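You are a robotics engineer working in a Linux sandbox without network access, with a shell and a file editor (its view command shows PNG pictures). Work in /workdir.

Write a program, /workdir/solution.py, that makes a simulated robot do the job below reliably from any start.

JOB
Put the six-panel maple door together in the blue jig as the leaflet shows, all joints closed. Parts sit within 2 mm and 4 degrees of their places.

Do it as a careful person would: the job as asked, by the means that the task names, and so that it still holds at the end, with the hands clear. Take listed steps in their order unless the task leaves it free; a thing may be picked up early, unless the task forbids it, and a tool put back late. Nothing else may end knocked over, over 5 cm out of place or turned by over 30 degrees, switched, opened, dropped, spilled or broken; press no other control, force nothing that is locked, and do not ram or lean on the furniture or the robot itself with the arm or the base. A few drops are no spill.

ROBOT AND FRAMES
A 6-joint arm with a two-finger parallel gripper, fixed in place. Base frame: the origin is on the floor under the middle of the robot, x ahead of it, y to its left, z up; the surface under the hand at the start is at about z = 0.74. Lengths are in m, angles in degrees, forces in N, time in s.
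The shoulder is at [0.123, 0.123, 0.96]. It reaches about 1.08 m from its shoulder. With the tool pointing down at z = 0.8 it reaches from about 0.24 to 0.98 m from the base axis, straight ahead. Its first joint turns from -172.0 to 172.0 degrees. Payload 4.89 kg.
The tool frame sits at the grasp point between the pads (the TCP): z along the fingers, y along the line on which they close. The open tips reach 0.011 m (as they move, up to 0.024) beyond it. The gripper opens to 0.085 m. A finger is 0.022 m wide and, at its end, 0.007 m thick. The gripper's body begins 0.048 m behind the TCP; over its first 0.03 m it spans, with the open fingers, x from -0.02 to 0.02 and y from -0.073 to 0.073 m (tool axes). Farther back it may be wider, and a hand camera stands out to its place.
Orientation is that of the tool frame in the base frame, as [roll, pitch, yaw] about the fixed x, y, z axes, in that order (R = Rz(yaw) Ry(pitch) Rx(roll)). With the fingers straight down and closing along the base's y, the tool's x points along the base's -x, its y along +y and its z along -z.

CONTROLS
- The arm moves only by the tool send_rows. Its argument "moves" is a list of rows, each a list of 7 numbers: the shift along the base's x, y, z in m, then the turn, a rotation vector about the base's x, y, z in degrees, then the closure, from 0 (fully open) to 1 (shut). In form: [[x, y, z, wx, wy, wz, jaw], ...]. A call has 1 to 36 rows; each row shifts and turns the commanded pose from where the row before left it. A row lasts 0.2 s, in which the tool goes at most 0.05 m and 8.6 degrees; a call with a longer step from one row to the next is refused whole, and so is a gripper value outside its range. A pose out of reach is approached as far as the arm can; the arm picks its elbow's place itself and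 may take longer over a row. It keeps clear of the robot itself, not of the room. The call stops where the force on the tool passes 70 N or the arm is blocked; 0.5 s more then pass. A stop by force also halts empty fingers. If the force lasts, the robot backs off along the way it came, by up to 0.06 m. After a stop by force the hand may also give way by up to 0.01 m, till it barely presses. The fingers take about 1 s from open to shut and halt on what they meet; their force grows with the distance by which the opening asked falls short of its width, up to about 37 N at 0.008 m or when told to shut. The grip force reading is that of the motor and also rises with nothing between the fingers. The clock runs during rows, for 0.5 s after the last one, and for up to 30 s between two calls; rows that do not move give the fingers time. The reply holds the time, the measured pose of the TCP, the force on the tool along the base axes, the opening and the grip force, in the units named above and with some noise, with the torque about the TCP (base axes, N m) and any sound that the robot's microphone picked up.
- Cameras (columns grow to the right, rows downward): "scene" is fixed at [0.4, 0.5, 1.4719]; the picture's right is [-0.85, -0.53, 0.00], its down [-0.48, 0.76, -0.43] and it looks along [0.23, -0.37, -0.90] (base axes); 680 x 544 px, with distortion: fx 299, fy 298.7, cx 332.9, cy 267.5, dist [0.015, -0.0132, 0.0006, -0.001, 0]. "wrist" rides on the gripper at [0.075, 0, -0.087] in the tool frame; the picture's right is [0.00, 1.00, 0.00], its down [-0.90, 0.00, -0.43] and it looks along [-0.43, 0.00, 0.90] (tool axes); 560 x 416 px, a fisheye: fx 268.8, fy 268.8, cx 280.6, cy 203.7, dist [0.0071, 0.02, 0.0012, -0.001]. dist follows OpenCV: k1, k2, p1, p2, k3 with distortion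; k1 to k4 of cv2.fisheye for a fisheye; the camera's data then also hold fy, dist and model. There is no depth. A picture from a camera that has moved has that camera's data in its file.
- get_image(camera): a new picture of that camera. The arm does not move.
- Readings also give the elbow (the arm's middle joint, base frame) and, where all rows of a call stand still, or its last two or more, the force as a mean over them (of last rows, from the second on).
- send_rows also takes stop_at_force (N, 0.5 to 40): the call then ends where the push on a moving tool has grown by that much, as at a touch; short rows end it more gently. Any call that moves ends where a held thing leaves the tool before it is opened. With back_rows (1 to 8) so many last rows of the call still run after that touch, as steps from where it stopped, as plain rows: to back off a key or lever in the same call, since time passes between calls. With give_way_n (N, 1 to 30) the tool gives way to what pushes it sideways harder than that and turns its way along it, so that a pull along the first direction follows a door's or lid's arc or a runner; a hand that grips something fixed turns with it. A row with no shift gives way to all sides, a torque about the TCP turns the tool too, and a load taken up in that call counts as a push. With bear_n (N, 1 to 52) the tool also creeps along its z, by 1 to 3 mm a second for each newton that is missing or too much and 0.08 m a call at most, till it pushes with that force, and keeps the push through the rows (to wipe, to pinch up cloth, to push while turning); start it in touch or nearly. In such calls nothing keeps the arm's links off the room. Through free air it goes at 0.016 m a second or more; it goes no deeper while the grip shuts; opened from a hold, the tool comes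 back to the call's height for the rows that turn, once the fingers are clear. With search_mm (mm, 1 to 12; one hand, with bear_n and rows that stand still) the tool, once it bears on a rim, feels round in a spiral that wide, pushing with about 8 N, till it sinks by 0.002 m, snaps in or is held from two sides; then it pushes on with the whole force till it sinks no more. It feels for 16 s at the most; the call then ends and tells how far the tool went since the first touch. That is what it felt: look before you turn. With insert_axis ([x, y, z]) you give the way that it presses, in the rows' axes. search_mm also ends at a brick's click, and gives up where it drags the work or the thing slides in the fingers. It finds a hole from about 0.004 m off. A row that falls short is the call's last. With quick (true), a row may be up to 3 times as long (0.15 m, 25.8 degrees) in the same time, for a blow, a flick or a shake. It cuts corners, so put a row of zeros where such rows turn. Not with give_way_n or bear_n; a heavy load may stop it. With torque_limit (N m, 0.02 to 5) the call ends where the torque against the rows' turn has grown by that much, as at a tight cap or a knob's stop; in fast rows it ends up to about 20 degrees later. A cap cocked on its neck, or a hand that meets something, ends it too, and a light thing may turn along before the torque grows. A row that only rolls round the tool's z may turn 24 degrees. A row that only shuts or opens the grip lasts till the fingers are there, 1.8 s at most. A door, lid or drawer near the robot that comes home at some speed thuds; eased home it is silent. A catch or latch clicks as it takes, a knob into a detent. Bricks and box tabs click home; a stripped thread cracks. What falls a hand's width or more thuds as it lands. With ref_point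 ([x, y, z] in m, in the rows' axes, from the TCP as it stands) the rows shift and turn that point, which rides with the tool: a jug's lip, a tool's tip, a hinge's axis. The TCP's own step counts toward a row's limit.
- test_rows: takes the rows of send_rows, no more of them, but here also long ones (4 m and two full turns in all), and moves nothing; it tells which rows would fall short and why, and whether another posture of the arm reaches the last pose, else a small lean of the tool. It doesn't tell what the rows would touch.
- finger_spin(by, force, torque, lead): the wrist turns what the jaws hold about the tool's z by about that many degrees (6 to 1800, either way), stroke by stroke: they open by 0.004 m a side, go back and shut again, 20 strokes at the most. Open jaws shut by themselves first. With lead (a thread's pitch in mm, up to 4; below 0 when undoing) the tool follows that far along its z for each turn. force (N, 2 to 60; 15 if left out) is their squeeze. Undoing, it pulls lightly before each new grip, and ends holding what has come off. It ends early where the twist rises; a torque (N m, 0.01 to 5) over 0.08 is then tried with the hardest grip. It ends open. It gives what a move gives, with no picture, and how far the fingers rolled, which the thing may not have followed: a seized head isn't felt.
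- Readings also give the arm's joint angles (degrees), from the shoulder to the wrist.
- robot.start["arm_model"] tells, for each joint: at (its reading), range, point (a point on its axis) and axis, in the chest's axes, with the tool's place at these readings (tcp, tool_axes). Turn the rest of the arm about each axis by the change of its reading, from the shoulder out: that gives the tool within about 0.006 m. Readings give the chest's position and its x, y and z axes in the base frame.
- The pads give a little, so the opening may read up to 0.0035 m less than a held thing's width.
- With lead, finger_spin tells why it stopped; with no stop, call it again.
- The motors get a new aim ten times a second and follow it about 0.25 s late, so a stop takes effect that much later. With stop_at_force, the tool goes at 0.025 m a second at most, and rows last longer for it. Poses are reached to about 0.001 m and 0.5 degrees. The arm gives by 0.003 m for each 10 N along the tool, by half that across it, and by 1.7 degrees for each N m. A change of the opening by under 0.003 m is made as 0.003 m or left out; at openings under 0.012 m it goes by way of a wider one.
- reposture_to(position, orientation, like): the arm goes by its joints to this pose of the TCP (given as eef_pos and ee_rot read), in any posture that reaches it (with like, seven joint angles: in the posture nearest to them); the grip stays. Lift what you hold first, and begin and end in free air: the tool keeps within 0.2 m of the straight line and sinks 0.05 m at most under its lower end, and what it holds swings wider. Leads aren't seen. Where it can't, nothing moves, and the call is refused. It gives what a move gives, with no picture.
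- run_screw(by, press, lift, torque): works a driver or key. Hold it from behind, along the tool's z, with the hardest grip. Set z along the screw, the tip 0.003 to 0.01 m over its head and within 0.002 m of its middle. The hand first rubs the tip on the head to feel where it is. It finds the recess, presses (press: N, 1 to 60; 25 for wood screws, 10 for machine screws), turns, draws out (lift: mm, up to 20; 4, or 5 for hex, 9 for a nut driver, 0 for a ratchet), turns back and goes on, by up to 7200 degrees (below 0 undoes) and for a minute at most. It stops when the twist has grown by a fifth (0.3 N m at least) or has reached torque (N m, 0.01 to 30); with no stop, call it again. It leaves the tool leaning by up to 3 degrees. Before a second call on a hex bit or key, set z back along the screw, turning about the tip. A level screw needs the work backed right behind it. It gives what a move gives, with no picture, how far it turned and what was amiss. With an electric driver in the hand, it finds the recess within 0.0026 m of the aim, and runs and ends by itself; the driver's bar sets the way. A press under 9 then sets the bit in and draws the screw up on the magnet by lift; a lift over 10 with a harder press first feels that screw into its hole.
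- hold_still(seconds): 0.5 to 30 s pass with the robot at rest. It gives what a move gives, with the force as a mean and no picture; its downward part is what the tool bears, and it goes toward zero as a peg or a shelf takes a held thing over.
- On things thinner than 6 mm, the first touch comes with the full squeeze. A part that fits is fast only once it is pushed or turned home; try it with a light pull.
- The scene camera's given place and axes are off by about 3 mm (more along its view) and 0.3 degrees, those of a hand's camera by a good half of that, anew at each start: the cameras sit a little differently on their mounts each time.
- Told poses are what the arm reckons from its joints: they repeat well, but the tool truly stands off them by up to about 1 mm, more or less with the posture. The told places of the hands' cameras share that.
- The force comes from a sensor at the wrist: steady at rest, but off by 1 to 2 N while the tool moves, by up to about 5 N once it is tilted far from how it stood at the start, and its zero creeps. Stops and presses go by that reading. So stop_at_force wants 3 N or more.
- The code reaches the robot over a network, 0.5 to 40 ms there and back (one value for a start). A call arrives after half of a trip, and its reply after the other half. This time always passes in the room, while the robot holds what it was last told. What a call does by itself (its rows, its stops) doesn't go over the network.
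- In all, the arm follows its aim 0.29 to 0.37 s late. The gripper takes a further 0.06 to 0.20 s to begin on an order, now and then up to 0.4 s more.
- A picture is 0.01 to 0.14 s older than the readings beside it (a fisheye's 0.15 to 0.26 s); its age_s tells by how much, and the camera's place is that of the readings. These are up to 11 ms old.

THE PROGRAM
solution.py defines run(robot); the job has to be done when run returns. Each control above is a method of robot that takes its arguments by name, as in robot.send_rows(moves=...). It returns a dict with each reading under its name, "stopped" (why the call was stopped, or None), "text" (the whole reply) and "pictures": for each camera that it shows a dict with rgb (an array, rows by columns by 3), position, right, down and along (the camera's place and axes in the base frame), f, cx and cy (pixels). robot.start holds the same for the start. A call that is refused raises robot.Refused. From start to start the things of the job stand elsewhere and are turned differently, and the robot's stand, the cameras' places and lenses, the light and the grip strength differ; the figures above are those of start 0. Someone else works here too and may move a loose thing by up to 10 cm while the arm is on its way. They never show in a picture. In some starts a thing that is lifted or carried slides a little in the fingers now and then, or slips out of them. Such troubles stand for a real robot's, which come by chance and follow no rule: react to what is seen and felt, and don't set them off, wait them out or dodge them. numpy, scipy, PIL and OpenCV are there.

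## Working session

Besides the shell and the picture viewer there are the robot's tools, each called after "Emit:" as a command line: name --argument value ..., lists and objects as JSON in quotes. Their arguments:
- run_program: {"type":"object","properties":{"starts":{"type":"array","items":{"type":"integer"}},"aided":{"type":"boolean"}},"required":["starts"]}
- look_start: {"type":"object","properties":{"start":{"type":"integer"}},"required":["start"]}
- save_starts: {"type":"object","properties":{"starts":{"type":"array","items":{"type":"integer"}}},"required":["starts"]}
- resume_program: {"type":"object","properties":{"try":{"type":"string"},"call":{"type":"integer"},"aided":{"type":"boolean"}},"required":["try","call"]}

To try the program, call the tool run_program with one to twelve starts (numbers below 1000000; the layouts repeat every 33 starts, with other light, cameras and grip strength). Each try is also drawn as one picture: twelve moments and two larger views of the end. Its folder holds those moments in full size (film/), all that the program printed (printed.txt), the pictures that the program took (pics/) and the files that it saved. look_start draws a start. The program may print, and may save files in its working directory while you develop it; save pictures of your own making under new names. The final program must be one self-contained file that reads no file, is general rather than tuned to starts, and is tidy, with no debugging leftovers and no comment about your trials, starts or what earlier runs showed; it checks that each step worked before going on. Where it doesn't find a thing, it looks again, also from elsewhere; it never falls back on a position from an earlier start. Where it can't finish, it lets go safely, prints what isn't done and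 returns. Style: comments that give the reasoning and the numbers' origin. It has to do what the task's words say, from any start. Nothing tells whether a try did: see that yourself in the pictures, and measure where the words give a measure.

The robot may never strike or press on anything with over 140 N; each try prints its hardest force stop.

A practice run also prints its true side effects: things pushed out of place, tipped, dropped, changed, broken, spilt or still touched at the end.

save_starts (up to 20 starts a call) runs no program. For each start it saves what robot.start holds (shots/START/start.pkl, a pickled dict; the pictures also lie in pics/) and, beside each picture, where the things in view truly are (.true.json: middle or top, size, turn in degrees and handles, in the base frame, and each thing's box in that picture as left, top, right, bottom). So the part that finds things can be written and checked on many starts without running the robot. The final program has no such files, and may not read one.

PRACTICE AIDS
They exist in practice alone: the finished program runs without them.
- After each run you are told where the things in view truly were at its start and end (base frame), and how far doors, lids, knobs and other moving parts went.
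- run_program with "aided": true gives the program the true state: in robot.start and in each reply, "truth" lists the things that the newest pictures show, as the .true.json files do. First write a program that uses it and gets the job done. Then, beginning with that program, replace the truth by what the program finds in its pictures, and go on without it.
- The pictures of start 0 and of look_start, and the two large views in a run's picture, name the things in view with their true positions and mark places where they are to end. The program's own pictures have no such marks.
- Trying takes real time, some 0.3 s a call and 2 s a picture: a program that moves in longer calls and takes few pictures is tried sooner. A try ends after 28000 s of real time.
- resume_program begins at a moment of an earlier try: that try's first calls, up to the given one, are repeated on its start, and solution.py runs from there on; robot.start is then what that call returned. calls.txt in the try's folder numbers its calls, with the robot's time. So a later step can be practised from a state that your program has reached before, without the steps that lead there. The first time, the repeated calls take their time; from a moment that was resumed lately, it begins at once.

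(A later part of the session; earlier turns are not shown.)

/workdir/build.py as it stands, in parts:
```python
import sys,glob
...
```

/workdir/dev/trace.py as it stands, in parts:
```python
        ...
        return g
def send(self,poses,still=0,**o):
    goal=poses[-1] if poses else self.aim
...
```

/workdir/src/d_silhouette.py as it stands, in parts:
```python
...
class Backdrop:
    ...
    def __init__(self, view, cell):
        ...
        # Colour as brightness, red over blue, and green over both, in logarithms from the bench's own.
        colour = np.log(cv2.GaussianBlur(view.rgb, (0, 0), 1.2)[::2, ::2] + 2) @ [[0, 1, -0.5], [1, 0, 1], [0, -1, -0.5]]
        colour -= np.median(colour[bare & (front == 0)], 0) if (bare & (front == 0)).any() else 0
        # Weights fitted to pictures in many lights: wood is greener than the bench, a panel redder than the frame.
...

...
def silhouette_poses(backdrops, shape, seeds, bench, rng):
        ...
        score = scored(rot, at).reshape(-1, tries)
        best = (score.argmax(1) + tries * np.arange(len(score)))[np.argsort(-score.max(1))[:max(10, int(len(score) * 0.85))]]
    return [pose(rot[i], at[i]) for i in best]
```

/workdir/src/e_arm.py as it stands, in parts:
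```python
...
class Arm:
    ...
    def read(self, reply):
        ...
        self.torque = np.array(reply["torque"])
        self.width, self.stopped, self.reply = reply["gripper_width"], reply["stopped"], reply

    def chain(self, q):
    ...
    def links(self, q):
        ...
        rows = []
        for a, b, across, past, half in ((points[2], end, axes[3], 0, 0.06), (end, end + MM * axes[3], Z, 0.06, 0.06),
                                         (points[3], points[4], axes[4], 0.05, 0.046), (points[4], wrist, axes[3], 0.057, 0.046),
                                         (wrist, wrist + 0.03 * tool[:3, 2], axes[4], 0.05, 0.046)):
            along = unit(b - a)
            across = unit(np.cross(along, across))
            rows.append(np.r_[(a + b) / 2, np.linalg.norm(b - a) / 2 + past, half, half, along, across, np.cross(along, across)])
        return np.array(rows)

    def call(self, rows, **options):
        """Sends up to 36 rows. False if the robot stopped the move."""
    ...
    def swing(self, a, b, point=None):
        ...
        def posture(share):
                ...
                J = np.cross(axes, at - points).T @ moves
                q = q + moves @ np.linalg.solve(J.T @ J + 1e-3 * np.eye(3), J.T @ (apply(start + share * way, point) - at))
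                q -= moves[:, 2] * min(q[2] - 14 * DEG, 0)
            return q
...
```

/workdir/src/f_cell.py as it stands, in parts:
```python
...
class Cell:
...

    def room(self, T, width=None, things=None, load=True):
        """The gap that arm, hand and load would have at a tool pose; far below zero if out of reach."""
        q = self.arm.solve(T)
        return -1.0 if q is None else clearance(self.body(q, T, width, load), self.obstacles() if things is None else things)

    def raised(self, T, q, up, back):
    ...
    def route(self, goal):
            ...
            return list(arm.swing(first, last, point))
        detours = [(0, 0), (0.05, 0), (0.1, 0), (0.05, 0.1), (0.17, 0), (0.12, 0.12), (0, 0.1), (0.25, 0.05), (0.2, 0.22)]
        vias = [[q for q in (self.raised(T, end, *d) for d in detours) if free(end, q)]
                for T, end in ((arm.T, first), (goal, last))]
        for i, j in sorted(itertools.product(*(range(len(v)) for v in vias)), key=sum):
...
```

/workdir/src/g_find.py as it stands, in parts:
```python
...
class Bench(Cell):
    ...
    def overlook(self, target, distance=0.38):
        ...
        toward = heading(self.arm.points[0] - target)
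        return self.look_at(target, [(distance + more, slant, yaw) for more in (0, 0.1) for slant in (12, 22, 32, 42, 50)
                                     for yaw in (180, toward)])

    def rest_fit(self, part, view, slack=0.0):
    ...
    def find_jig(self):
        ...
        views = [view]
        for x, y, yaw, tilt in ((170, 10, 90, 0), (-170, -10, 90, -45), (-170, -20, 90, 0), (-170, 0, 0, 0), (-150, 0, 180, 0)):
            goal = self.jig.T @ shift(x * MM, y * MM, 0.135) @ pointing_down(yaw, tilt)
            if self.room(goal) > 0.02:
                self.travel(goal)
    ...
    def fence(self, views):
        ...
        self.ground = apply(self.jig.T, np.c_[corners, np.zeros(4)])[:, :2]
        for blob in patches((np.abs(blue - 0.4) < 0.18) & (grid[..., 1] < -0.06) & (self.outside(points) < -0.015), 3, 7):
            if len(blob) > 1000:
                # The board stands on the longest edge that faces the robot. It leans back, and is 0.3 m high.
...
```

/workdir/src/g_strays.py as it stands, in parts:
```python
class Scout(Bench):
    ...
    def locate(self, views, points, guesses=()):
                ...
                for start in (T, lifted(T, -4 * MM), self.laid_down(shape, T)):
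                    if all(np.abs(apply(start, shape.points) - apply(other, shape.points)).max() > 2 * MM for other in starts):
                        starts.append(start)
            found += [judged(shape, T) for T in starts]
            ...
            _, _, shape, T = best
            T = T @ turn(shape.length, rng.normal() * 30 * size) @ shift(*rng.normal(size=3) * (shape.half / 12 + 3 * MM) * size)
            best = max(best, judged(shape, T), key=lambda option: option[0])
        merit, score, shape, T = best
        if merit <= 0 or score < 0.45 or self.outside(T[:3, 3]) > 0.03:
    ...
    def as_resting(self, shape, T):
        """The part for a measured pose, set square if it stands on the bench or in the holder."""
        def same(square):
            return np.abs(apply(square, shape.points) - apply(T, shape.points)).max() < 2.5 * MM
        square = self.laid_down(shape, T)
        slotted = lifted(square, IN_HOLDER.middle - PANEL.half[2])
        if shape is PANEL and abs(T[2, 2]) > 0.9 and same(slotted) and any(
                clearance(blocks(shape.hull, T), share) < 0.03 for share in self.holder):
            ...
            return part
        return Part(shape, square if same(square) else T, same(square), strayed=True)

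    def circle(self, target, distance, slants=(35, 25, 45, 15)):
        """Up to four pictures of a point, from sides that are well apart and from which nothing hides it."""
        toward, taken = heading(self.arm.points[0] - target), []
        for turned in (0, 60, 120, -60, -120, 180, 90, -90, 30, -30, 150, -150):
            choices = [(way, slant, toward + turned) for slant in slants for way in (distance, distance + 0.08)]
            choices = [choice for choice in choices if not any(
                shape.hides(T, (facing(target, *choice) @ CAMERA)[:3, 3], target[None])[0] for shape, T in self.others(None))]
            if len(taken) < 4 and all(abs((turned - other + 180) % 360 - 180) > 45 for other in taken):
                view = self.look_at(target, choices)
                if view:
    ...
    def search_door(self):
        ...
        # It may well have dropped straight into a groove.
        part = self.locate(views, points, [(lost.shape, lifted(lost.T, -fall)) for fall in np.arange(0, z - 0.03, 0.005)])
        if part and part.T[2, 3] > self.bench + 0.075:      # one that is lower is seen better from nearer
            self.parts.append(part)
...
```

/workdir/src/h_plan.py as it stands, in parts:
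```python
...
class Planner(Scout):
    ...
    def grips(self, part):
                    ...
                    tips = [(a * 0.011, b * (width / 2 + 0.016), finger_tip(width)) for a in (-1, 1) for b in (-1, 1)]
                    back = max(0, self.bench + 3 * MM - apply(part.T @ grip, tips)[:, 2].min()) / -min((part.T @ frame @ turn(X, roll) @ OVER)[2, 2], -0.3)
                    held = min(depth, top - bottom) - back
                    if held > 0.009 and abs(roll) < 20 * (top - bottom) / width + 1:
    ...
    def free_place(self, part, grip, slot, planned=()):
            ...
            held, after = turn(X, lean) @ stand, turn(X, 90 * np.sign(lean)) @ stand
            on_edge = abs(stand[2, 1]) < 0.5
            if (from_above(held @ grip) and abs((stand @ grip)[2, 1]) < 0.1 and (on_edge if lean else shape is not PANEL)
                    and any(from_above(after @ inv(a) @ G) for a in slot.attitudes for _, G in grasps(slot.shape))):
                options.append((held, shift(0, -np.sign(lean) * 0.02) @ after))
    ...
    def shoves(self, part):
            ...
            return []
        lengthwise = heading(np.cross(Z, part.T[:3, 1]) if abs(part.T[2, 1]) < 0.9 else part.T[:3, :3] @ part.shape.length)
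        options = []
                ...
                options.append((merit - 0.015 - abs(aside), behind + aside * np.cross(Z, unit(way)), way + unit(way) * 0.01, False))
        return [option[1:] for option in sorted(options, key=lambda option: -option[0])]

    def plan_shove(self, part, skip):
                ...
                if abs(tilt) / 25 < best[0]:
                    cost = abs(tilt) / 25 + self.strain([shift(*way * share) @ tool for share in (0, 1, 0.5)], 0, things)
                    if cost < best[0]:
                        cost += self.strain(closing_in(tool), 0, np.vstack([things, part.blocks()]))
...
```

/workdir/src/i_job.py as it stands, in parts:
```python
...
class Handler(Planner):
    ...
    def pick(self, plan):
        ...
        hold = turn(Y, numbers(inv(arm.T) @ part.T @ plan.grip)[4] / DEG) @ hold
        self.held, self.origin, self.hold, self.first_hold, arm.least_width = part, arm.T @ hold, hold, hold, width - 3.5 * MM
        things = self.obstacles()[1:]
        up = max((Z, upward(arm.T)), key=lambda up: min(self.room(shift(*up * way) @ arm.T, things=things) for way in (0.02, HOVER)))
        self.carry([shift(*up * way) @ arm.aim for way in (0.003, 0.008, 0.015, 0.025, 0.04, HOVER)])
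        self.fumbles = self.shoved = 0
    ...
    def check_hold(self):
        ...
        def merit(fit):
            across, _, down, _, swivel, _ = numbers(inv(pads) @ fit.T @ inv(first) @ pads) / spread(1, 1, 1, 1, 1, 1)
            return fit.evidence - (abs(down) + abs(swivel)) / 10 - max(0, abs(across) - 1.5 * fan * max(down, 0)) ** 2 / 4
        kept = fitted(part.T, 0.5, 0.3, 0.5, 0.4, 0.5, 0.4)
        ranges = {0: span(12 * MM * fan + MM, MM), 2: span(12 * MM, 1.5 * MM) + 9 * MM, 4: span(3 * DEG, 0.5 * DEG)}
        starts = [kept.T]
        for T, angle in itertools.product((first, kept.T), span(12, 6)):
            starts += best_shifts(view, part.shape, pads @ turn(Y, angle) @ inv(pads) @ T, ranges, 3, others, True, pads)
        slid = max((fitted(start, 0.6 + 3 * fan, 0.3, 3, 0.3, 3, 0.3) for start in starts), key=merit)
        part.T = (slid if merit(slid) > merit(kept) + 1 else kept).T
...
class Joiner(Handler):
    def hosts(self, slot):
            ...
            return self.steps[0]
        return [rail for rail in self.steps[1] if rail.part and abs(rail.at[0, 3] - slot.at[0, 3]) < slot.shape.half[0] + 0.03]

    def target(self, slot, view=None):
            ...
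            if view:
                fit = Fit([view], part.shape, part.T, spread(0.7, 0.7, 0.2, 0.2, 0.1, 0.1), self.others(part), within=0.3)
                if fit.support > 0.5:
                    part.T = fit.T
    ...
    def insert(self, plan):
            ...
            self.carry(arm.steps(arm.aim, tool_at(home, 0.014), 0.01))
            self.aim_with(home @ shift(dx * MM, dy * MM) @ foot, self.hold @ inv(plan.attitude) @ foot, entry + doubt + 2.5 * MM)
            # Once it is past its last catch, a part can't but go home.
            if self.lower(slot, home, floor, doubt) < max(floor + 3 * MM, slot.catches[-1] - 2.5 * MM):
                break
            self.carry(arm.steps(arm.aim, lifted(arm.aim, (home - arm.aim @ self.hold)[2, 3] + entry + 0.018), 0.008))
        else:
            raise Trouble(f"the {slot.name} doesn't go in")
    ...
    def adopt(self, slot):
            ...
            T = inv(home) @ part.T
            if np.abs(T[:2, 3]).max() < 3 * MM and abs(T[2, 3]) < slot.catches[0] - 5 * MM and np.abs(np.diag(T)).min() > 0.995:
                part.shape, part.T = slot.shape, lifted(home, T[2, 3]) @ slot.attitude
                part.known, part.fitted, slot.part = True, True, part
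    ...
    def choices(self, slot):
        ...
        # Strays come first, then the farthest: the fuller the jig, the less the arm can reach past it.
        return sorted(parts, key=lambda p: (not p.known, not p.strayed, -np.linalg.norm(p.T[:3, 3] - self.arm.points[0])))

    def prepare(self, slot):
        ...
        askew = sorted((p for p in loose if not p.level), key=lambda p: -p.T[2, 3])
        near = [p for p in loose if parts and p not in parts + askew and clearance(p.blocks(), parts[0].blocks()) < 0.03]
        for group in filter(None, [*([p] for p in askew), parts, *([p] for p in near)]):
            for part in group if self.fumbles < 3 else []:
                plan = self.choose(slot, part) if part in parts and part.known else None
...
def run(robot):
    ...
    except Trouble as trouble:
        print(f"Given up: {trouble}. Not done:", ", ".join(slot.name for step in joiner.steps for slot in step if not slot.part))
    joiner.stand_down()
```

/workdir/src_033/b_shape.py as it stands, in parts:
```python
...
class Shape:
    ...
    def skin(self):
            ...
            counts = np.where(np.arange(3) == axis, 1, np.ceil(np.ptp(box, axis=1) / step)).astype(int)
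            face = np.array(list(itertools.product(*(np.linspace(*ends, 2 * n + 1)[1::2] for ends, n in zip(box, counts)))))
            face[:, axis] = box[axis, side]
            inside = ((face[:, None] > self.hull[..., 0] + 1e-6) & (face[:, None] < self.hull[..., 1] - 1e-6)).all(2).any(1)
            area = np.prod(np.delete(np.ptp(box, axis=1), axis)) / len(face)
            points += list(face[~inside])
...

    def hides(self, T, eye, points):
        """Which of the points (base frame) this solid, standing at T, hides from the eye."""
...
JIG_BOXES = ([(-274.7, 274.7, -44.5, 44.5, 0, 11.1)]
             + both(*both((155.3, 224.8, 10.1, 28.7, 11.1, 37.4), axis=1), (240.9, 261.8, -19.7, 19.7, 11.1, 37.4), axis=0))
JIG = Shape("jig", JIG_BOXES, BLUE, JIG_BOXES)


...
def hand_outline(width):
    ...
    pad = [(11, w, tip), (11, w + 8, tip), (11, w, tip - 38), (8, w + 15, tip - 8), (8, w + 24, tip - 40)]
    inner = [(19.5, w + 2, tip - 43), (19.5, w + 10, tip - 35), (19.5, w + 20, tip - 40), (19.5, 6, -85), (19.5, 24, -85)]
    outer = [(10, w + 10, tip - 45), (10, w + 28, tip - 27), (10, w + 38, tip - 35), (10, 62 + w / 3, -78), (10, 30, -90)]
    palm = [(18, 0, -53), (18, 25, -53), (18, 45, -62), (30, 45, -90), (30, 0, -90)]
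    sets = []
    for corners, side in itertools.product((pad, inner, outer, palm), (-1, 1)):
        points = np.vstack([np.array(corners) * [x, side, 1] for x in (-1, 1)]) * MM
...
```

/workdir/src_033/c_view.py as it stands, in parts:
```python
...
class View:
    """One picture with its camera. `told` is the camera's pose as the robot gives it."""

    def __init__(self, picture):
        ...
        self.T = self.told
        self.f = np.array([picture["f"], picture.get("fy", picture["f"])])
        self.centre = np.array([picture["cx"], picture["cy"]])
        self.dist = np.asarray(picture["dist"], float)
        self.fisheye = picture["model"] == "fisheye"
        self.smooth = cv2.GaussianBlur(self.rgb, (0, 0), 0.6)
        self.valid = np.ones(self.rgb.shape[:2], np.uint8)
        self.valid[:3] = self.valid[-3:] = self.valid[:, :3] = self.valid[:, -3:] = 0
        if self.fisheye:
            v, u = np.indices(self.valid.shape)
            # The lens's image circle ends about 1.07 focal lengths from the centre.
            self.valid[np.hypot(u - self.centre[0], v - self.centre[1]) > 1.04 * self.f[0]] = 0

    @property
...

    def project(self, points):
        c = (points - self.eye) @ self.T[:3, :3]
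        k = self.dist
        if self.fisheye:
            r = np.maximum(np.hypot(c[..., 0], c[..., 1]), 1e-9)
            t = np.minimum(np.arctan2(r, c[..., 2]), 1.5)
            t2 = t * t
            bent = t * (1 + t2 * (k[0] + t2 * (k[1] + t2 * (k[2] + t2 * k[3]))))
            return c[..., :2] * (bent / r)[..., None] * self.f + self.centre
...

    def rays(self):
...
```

```bash
cd /workdir && cp -r src src_033b && cat > /tmp/e.py <<'E'
from sub import *
p='src/b_shape.py'
sub(p,"""            face = np.array(list(itertools.product(*(np.linspace(*ends, 2 * n + 1)[1::2] for ends, n in zip(box, counts)))))
""","""            ticks = [np.linspace(*ends, 2 * n + 1)[1::2] for ends, n in zip(box, counts)]
            face = np.array(list(itertools.product(*ticks)))
""")
sub(p,"""            inside = ((face[:, None] > self.hull[..., 0] + 1e-6) & (face[:, None] < self.hull[..., 1] - 1e-6)).all(2).any(1)
""","""            inside = (np.abs(face[:, None] - self.hull.mean(2)) < size / 2 - 1e-6).all(2).any(1)
""")
sub(p,"""             + both(*both((155.3, 224.8, 10.1, 28.7, 11.1, 37.4), axis=1), (240.9, 261.8, -19.7, 19.7, 11.1, 37.4), axis=0))
""","""             + both(*both((155.3, 224.8, 10.1, 28.7, 11.1, 37.4), axis=1),
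                    (240.9, 261.8, -19.7, 19.7, 11.1, 37.4), axis=0))
""")
sub(p,"""    inner = [(19.5, w + 2, tip - 43), (19.5, w + 10, tip - 35), (19.5, w + 20, tip - 40), (19.5, 6, -85), (19.5, 24, -85)]
    outer = [(10, w + 10, tip - 45), (10, w + 28, tip - 27), (10, w + 38, tip - 35), (10, 62 + w / 3, -78), (10, 30, -90)]
""","""    inner = [(19.5, w + 2, tip - 43), (19.5, w + 10, tip - 35), (19.5, w + 20, tip - 40),
             (19.5, 6, -85), (19.5, 24, -85)]
    outer = [(10, w + 10, tip - 45), (10, w + 28, tip - 27), (10, w + 38, tip - 35),
             (10, 62 + w / 3, -78), (10, 30, -90)]
""")
p='src/c_view.py'
sub(p,'''"""One picture with its camera. `told` is the camera's pose as the robot gives it."""''','''"""One picture of the wrist's fisheye camera. `told` is the camera's pose as the robot gives it."""''')
sub(p,"""        self.f = np.array([picture["f"], picture.get("fy", picture["f"])])
""","""        self.f = np.array([picture["f"], picture["fy"]])
""")
sub(p,"""        self.fisheye = picture["model"] == "fisheye"
""","")
sub(p,"""        if self.fisheye:
            v, u = np.indices(self.valid.shape)
            # The lens's image circle ends about 1.07 focal lengths from the centre.
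            self.valid[np.hypot(u - self.centre[0], v - self.centre[1]) > 1.04 * self.f[0]] = 0
""","""        v, u = np.indices(self.valid.shape)
        # The lens's image circle ends about 1.07 focal lengths from the centre.
        self.valid[np.hypot(u - self.centre[0], v - self.centre[1]) > 1.04 * self.f[0]] = 0
""")
cut(p,"    def project(self, points):","    def rays(self):",'''    def project(self, points):
        c, k = (points - self.eye) @ self.T[:3, :3], self.dist
        r = np.maximum(np.hypot(c[..., 0], c[..., 1]), 1e-9)
        t = np.minimum(np.arctan2(r, c[..., 2]), 1.5)
        t2 = t * t
        bent = t * (1 + t2 * (k[0] + t2 * (k[1] + t2 * (k[2] + t2 * k[3]))))
        return c[..., :2] * (bent / r)[..., None] * self.f + self.centre

''')
p='src/d_silhouette.py'
sub(p,"""        colour = np.log(cv2.GaussianBlur(view.rgb, (0, 0), 1.2)[::2, ::2] + 2) @ [[0, 1, -0.5], [1, 0, 1], [0, -1, -0.5]]
""","""        soft = cv2.GaussianBlur(view.rgb, (0, 0), 1.2)[::2, ::2]
        colour = np.log(soft + 2) @ [[0, 1, -0.5], [1, 0, 1], [0, -1, -0.5]]
""")
sub(p,"""        best = (score.argmax(1) + tries * np.arange(len(score)))[np.argsort(-score.max(1))[:max(10, int(len(score) * 0.85))]]
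""","""        kept = np.argsort(-score.max(1))[:max(10, int(len(score) * 0.85))]
        best = score.argmax(1)[kept] + tries * kept
""")
p='src/e_arm.py'
sub(p,"""        self.width, self.stopped, self.reply = reply["gripper_width"], reply["stopped"], reply
""","""        self.width, self.stopped = reply["gripper_width"], reply["stopped"]
""")
cut(p,"        for a, b, across, past, half in ((points[2]","        return np.array(rows)",'''        for a, b, across, past, half in ((points[2], end, axes[3], 0, 0.06),
                                         (end, end + MM * axes[3], Z, 0.06, 0.06),
                                         (points[3], points[4], axes[4], 0.05, 0.046),
                                         (points[4], wrist, axes[3], 0.057, 0.046),
                                         (wrist, wrist + 0.03 * tool[:3, 2], axes[4], 0.05, 0.046)):
            along, length = unit(b - a), np.linalg.norm(b - a)
            across = unit(np.cross(along, across))
            rows.append(np.r_[(a + b) / 2, length / 2 + past, half, half, along, across, np.cross(along, across)])
''')
sub(p,"""                q = q + moves @ np.linalg.solve(J.T @ J + 1e-3 * np.eye(3), J.T @ (apply(start + share * way, point) - at))
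""","""                error = apply(start + share * way, point) - at
                q = q + moves @ np.linalg.solve(J.T @ J + 1e-3 * np.eye(3), J.T @ error)
""")
p='src/f_cell.py'
sub(p,"""        return -1.0 if q is None else clearance(self.body(q, T, width, load), self.obstacles() if things is None else things)
""","""        return -1.0 if q is None else clearance(self.body(q, T), self.obstacles() if things is None else things)
""")
sub(p,"def room(self, T, width=None, things=None, load=True):","def room(self, T, things=None):")
sub(p,"""        detours = [(0, 0), (0.05, 0), (0.1, 0), (0.05, 0.1), (0.17, 0), (0.12, 0.12), (0, 0.1), (0.25, 0.05), (0.2, 0.22)]
""","""        detours = [(0, 0), (0.05, 0), (0.1, 0), (0.05, 0.1), (0.17, 0),
                   (0.12, 0.12), (0, 0.1), (0.25, 0.05), (0.2, 0.22)]       # up, and toward the arm's foot
""")
p='src/g_find.py'
sub(p,"""        return self.look_at(target, [(distance + more, slant, yaw) for more in (0, 0.1) for slant in (12, 22, 32, 42, 50)
                                     for yaw in (180, toward)])
""","""        return self.look_at(target, [(distance + more, slant, yaw) for more in (0, 0.1)
                                     for slant in (12, 22, 32, 42, 50) for yaw in (180, toward)])
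""")
sub(p,"""        for x, y, yaw, tilt in ((170, 10, 90, 0), (-170, -10, 90, -45), (-170, -20, 90, 0), (-170, 0, 0, 0), (-150, 0, 180, 0)):
""","""        for x, y, yaw, tilt in ((170, 10, 90, 0), (-170, -10, 90, -45), (-170, -20, 90, 0),
                                (-170, 0, 0, 0), (-150, 0, 180, 0)):        # over the cheeks, in mm and degrees
""")
sub(p,"""        for blob in patches((np.abs(blue - 0.4) < 0.18) & (grid[..., 1] < -0.06) & (self.outside(points) < -0.015), 3, 7):
""","""        behind = (grid[..., 1] < -0.06) & (self.outside(points) < -0.015)
        for blob in patches((np.abs(blue - 0.4) < 0.18) & behind, 3, 7):
""")
p='src/g_strays.py'
sub(p,"""                    if all(np.abs(apply(start, shape.points) - apply(other, shape.points)).max() > 2 * MM for other in starts):
""","""                    if all(shape.offset(start, other) > 2 * MM for other in starts):
""")
sub(p,"""            T = T @ turn(shape.length, rng.normal() * 30 * size) @ shift(*rng.normal(size=3) * (shape.half / 12 + 3 * MM) * size)
""","""            T = T @ turn(shape.length, rng.normal() * 30 * size)
            T = T @ shift(*rng.normal(size=3) * (shape.half / 12 + 3 * MM) * size)
""")
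sub(p,"""        def same(square):
            return np.abs(apply(square, shape.points) - apply(T, shape.points)).max() < 2.5 * MM
        square = self.laid_down(shape, T)
""","""        square = self.laid_down(shape, T)
""")
sub(p,"abs(T[2, 2]) > 0.9 and same(slotted) and any(","abs(T[2, 2]) > 0.9 and shape.offset(slotted, T) < 2.5 * MM and any(")
sub(p,"""        return Part(shape, square if same(square) else T, same(square), strayed=True)
""","""        level = shape.offset(square, T) < 2.5 * MM
        return Part(shape, square if level else T, level, strayed=True)
""")
sub(p,"""        toward, taken = heading(self.arm.points[0] - target), []
""","""        def hidden(choice):
            eye = (facing(target, *choice) @ CAMERA)[:3, 3]
            return any(shape.hides(T, eye, target[None])[0] for shape, T in self.others(None))
        toward, taken = heading(self.arm.points[0] - target), []
""")
sub(p,"""            choices = [choice for choice in choices if not any(
                shape.hides(T, (facing(target, *choice) @ CAMERA)[:3, 3], target[None])[0] for shape, T in self.others(None))]
""","")
sub(p,"view = self.look_at(target, choices)","view = self.look_at(target, itertools.filterfalse(hidden, choices))")
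sub(p,"""        part = self.locate(views, points, [(lost.shape, lifted(lost.T, -fall)) for fall in np.arange(0, z - 0.03, 0.005)])
""","""        guesses = [(lost.shape, lifted(lost.T, -fall)) for fall in np.arange(0, z - 0.03, 0.005)]
        part = self.locate(views, points, guesses)
""")
sub('src/b_shape.py','''    def hides(self, T, eye, points):''','''    def offset(self, A, B):
        """The most by which the edges stand apart at two poses."""
        return np.abs(apply(A, self.points) - apply(B, self.points)).max()

    def hides(self, T, eye, points):''')
p='src/h_plan.py'
sub(p,"""                    back = max(0, self.bench + 3 * MM - apply(part.T @ grip, tips)[:, 2].min()) / -min((part.T @ frame @ turn(X, roll) @ OVER)[2, 2], -0.3)
""","""                    rise = max((part.T @ frame @ turn(X, roll))[2, 2], 0.3)
                    back = max(0, self.bench + 3 * MM - apply(part.T @ grip, tips)[:, 2].min()) / rise
""")
sub(p,"""            if (from_above(held @ grip) and abs((stand @ grip)[2, 1]) < 0.1 and (on_edge if lean else shape is not PANEL)
                    and any(""","""            stable = on_edge if lean else shape is not PANEL
            if (stable and from_above(held @ grip) and abs((stand @ grip)[2, 1]) < 0.1
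                    and any(""")
sub(p,"""            on_edge = abs(stand[2, 1]) < 0.5
            stable = on_edge if lean else shape is not PANEL
            if (stable and ""","""            # Only a part on its edge is tipped over, and a panel is too thin to be left on its edge.
            useful = abs(stand[2, 1]) < 0.5 if lean else shape is not PANEL
            if (useful and """)
cut(p,"        lengthwise = heading(np.cross(Z, part.T[:3, 1])","        return [option[1:] for option in sorted(",'''        along = np.cross(Z, part.T[:3, 1]) if abs(part.T[2, 1]) < 0.9 else part.T[:3, :3] @ part.shape.length
        spots = [(np.sign(part.T[2, a]),) if a == top else (0, 0.5, -0.5) for a in range(3)]
        spots = list(itertools.product(*spots)) if abs(part.T[2, top]) > 0.8 else []
        options, brink = [], max(-0.04, self.outside(corners).max())
        for yaw, length in itertools.product(np.arange(0, 360, 15) + heading(along), (0.05, 0.08, 0.12)):
            ahead = turn(Z, yaw)[:3, 0]
            way = ahead * length
            gaps = [clearance(part.blocks(shift(*at) @ part.T), things, 0.07) for at in np.linspace(0, way, 9)]
            if min(gaps) < min(gap, 0) - 2.5 * MM or self.outside(corners + way).max() > brink:
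                continue
            # Room round the part counts, and not being at arm's length.
            merit = gaps[-1] - 0.1 * length - 0.5 * max(0, np.linalg.norm((part.T[:3, 3] + way - foot)[:2]) - 0.72)
            for spot in spots:
                options.append((merit - 0.004 * np.abs(spot).sum(), apply(part.T, box * spot), way, True))
            behind = part.T[:3, 3] + ahead * (((corners - part.T[:3, 3]) @ ahead).min() - 0.02)
            behind[2] = max(min(part.T[2, 3] - 0.005, corners[:, 2].min() + 0.03), self.bench + 2 * MM)
            for aside in (0, 7 * MM, -7 * MM):      # the tips are wide enough to catch even a panel's edge so
                start = behind + aside * np.cross(Z, ahead)
                options.append((merit - 0.015 - abs(aside), start, way + ahead * 0.01, False))
''')
sub(p,"""                    cost = abs(tilt) / 25 + self.strain([shift(*way * share) @ tool for share in (0, 1, 0.5)], 0, things)
""","""                    poses = [shift(*way * share) @ tool for share in (0, 1, 0.5)]
                    cost = abs(tilt) / 25 + self.strain(poses, 0, things)
""")
p='src/i_job.py'
sub(p,"""        self.held, self.origin, self.hold, self.first_hold, arm.least_width = part, arm.T @ hold, hold, hold, width - 3.5 * MM
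        things = self.obstacles()[1:]
        up = max((Z, upward(arm.T)), key=lambda up: min(self.room(shift(*up * way) @ arm.T, things=things) for way in (0.02, HOVER)))
""","""        self.held, self.origin, self.hold, self.first_hold = part, arm.T @ hold, hold, hold
        arm.least_width, things = width - 3.5 * MM, self.obstacles()[1:]
        up = max((Z, upward(arm.T)),
                 key=lambda up: min(self.room(shift(*up * way) @ arm.T, things) for way in (0.02, HOVER)))
""")
sub(p,"""            across, _, down, _, swivel, _ = numbers(inv(pads) @ fit.T @ inv(first) @ pads) / spread(1, 1, 1, 1, 1, 1)
            return fit.evidence - (abs(down) + abs(swivel)) / 10 - max(0, abs(across) - 1.5 * fan * max(down, 0)) ** 2 / 4
""","""            across, _, down, _, swivel, _ = numbers(inv(pads) @ fit.T @ inv(first) @ pads) / spread(1, 1, 1, 1, 1, 1)
            astray = max(0, abs(across) - 1.5 * fan * max(down, 0))
            return fit.evidence - (abs(down) + abs(swivel)) / 10 - astray ** 2 / 4
""")
sub(p,"""            starts += best_shifts(view, part.shape, pads @ turn(Y, angle) @ inv(pads) @ T, ranges, 3, others, True, pads)
""","""            swivelled = pads @ turn(Y, angle) @ inv(pads) @ T
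            starts += best_shifts(view, part.shape, swivelled, ranges, 3, others, True, pads)
""")
sub(p,"""        return [rail for rail in self.steps[1] if rail.part and abs(rail.at[0, 3] - slot.at[0, 3]) < slot.shape.half[0] + 0.03]
""","""        reach = slot.shape.half[0] + 0.03
        return [rail for rail in self.steps[1] if rail.part and abs(rail.at[0, 3] - slot.at[0, 3]) < reach]
""")
sub(p,"""                fit = Fit([view], part.shape, part.T, spread(0.7, 0.7, 0.2, 0.2, 0.1, 0.1), self.others(part), within=0.3)
""","""                prior = spread(0.7, 0.7, 0.2, 0.2, 0.1, 0.1)
                fit = Fit([view], part.shape, part.T, prior, self.others(part), within=0.3)
""")
sub(p,"""            self.aim_with(home @ shift(dx * MM, dy * MM) @ foot, self.hold @ inv(plan.attitude) @ foot, entry + doubt + 2.5 * MM)
""","""            self.aim_with(home @ shift(dx * MM, dy * MM) @ foot, self.hold @ inv(plan.attitude) @ foot,
                          entry + doubt + 2.5 * MM)
""")
sub(p,"""            self.carry(arm.steps(arm.aim, lifted(arm.aim, (home - arm.aim @ self.hold)[2, 3] + entry + 0.018), 0.008))
""","""            self.carry(arm.steps(arm.aim, lifted(arm.aim, (home - arm.aim @ self.hold)[2, 3] + entry + 0.018), 0.008))
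""")
sub(p,"""            if np.abs(T[:2, 3]).max() < 3 * MM and abs(T[2, 3]) < slot.catches[0] - 5 * MM and np.abs(np.diag(T)).min() > 0.995:
""","""            square = np.abs(np.diag(T)).min() > 0.995
            if square and np.abs(T[:2, 3]).max() < 3 * MM and abs(T[2, 3]) < slot.catches[0] - 5 * MM:
""")
sub(p,"""        return sorted(parts, key=lambda p: (not p.known, not p.strayed, -np.linalg.norm(p.T[:3, 3] - self.arm.points[0])))
""","""        foot = self.arm.points[0]
        return sorted(parts, key=lambda p: (not p.known, not p.strayed, -np.linalg.norm(p.T[:3, 3] - foot)))
""")
sub(p,"""        near = [p for p in loose if parts and p not in parts + askew and clearance(p.blocks(), parts[0].blocks()) < 0.03]
""","""        near = [p for p in loose
                if parts and p not in parts + askew and clearance(p.blocks(), parts[0].blocks()) < 0.03]
""")
sub(p,"""        print(f"Given up: {trouble}. Not done:", ", ".join(slot.name for step in joiner.steps for slot in step if not slot.part))
""","""        left = [slot.name for step in joiner.steps for slot in step if not slot.part]
        print(f"Given up: {trouble}. Not done: {', '.join(left)}.")
""")
import re
for p in ('src/f_cell.py','src/i_job.py'):
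    s=open(p).read(); s=re.sub(r'(self\.room\(.*), things=things\)',r'\1, things)',s); open(p,'w').write(s)
# the trace keeps the last reply for itself
sub('dev/trace.py',"def send(self,poses","_read=Arm.read\ndef read(self,r): _read(self,r); self.reply=r\nArm.read=read\ndef send(self,poses")
E
PYTHONPATH=. python3 /tmp/e.py && python3 build.py && awk 'length>120{print FILENAME": "FNR": "length}' src/*.py; grep -n "room(" src/*.py; python3 /tmp/unused.py; cat lib.py t_drop.py | head -80; cat start0/pics/000_wrist.json
```

```text
2153 lines
src/f_cell.py:70:    def room(self, T, things=None):
src/f_cell.py:122:                gap = self.room(T, things)
src/g_find.py:70:            if self.room(goal) > 0.012 and self.route(goal) is not None:
src/g_find.py:201:            if self.room(goal) > 0.02:
src/i_job.py:45:        side = max((-1, 1), key=lambda side: self.room(shift(*up * 0.008) @ leaning(side), things))
src/i_job.py:86:                 key=lambda up: min(self.room(shift(*up * way) @ arm.T, things) for way in (0.02, HOVER)))
import glob,sys,json,os,time,pickle
exec(''.join(open(p).read() for p in sorted(glob.glob('/workdir/src/[a-y]_*.py'))))
from tools import load
np.set_printoptions(precision=3,suppress=True,linewidth=160)
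class Fake:
    def __init__(s,n=0): s.start=pickle.load(open(f'/workdir/shots/{n}/start.pkl','rb'))
import re
def picfile(run,n):
    calls=[int(l.split()[0]) for l in open(f'runs/{run}/calls.txt') if 'get_image' in l and l[0].isdigit()]
    files=sorted(glob.glob(f'runs/{run}/pics/*.png'),key=lambda f:int(os.path.basename(f).split('_')[0]))
    return files[calls.index(n)-len(calls)]
def getview(run,n,mount=None):
    v=View(load(picfile(run,n)))
    if mount is not None: v.T=v.told@mount
    v.tool=v.told@inv(CAMERA); return v
def truth(run,n):
    for l in open(f'runs/{run}/trace.txt'):
        if f'[{n}] TRUTH' in l: return json.loads(l.split('TRUTH')[1])
def mount(run):
    l=[l for l in open(f'runs/{run}/trace.txt') if 'mount' in l][0]
    v=[float(x) for x in re.findall(r'-?\d+\.\d*',l.split('mount')[1])][:6]
    return motion(np.r_[np.array(v[:3])*MM,np.array(v[3:])*DEG])
from lib import *
exec(open('dev/common.py').read().split('import builtins')[0])
_src=open('dev/trace.py').read(); exec(_src[_src.index('def revive'):_src.index('def begin')]); NCALL=[0]; CELL=[None]
Counter=lambda r:r
class Nobody: start={}
def mask_hand(v,width):
    hand = np.zeros(v.valid.shape, np.uint8)
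    for points in hand_outline(width):
        cv2.fillConvexPoly(hand, cv2.convexHull(v.project(apply(v.tool, points)).astype(np.int32)), 1)
    v.valid[cv2.dilate(hand, np.ones((9, 9))) > 0] = 0
def drops(pat='runs/024_*/e?.pkl'):
    for f in sorted(glob.glob(pat)):
        run=f.split('/')[1]; k=f[-5]; e=pickle.load(open(f,'rb'))
        c=revive(Nobody(),f'runs/{run}/d{k}.pkl'); vs=[]
        for n in e['views']:
            try: v=getview(run,n,c.mount)
            except ValueError: continue
            mask_hand(v,0.0); vs.append(v)
        yield run[9:]+'_'+k,c,e,vs
if __name__=='__main__':
    for name,c,e,vs in drops():
        for i,v in enumerate(vs): cv2.imwrite(f'view/d_{name}_{i}.png',v.rgb.astype(np.uint8)[:,:,::-1])
        print(name,e['shape'],len(vs),end='; ')
{"position": [0.4585, -0.0939, 1.1152], "right": [-0.0, 1.0, -0.0009], "down": [0.9028, 0.0004, 0.4301], "along": [0.4301, -0.0008, -0.9028], "f": 268.8, "cx": 280.6, "cy": 203.7, "fy": 268.8, "dist": [0.0071, 0.02, 0.0012, -0.001], "model": "fisheye", "age_s": 0.233}
```

```bash
cd /workdir && python3 build.py e5 && rm -rf src_034 && cp -r src src_034
```

```text
2359 lines
```

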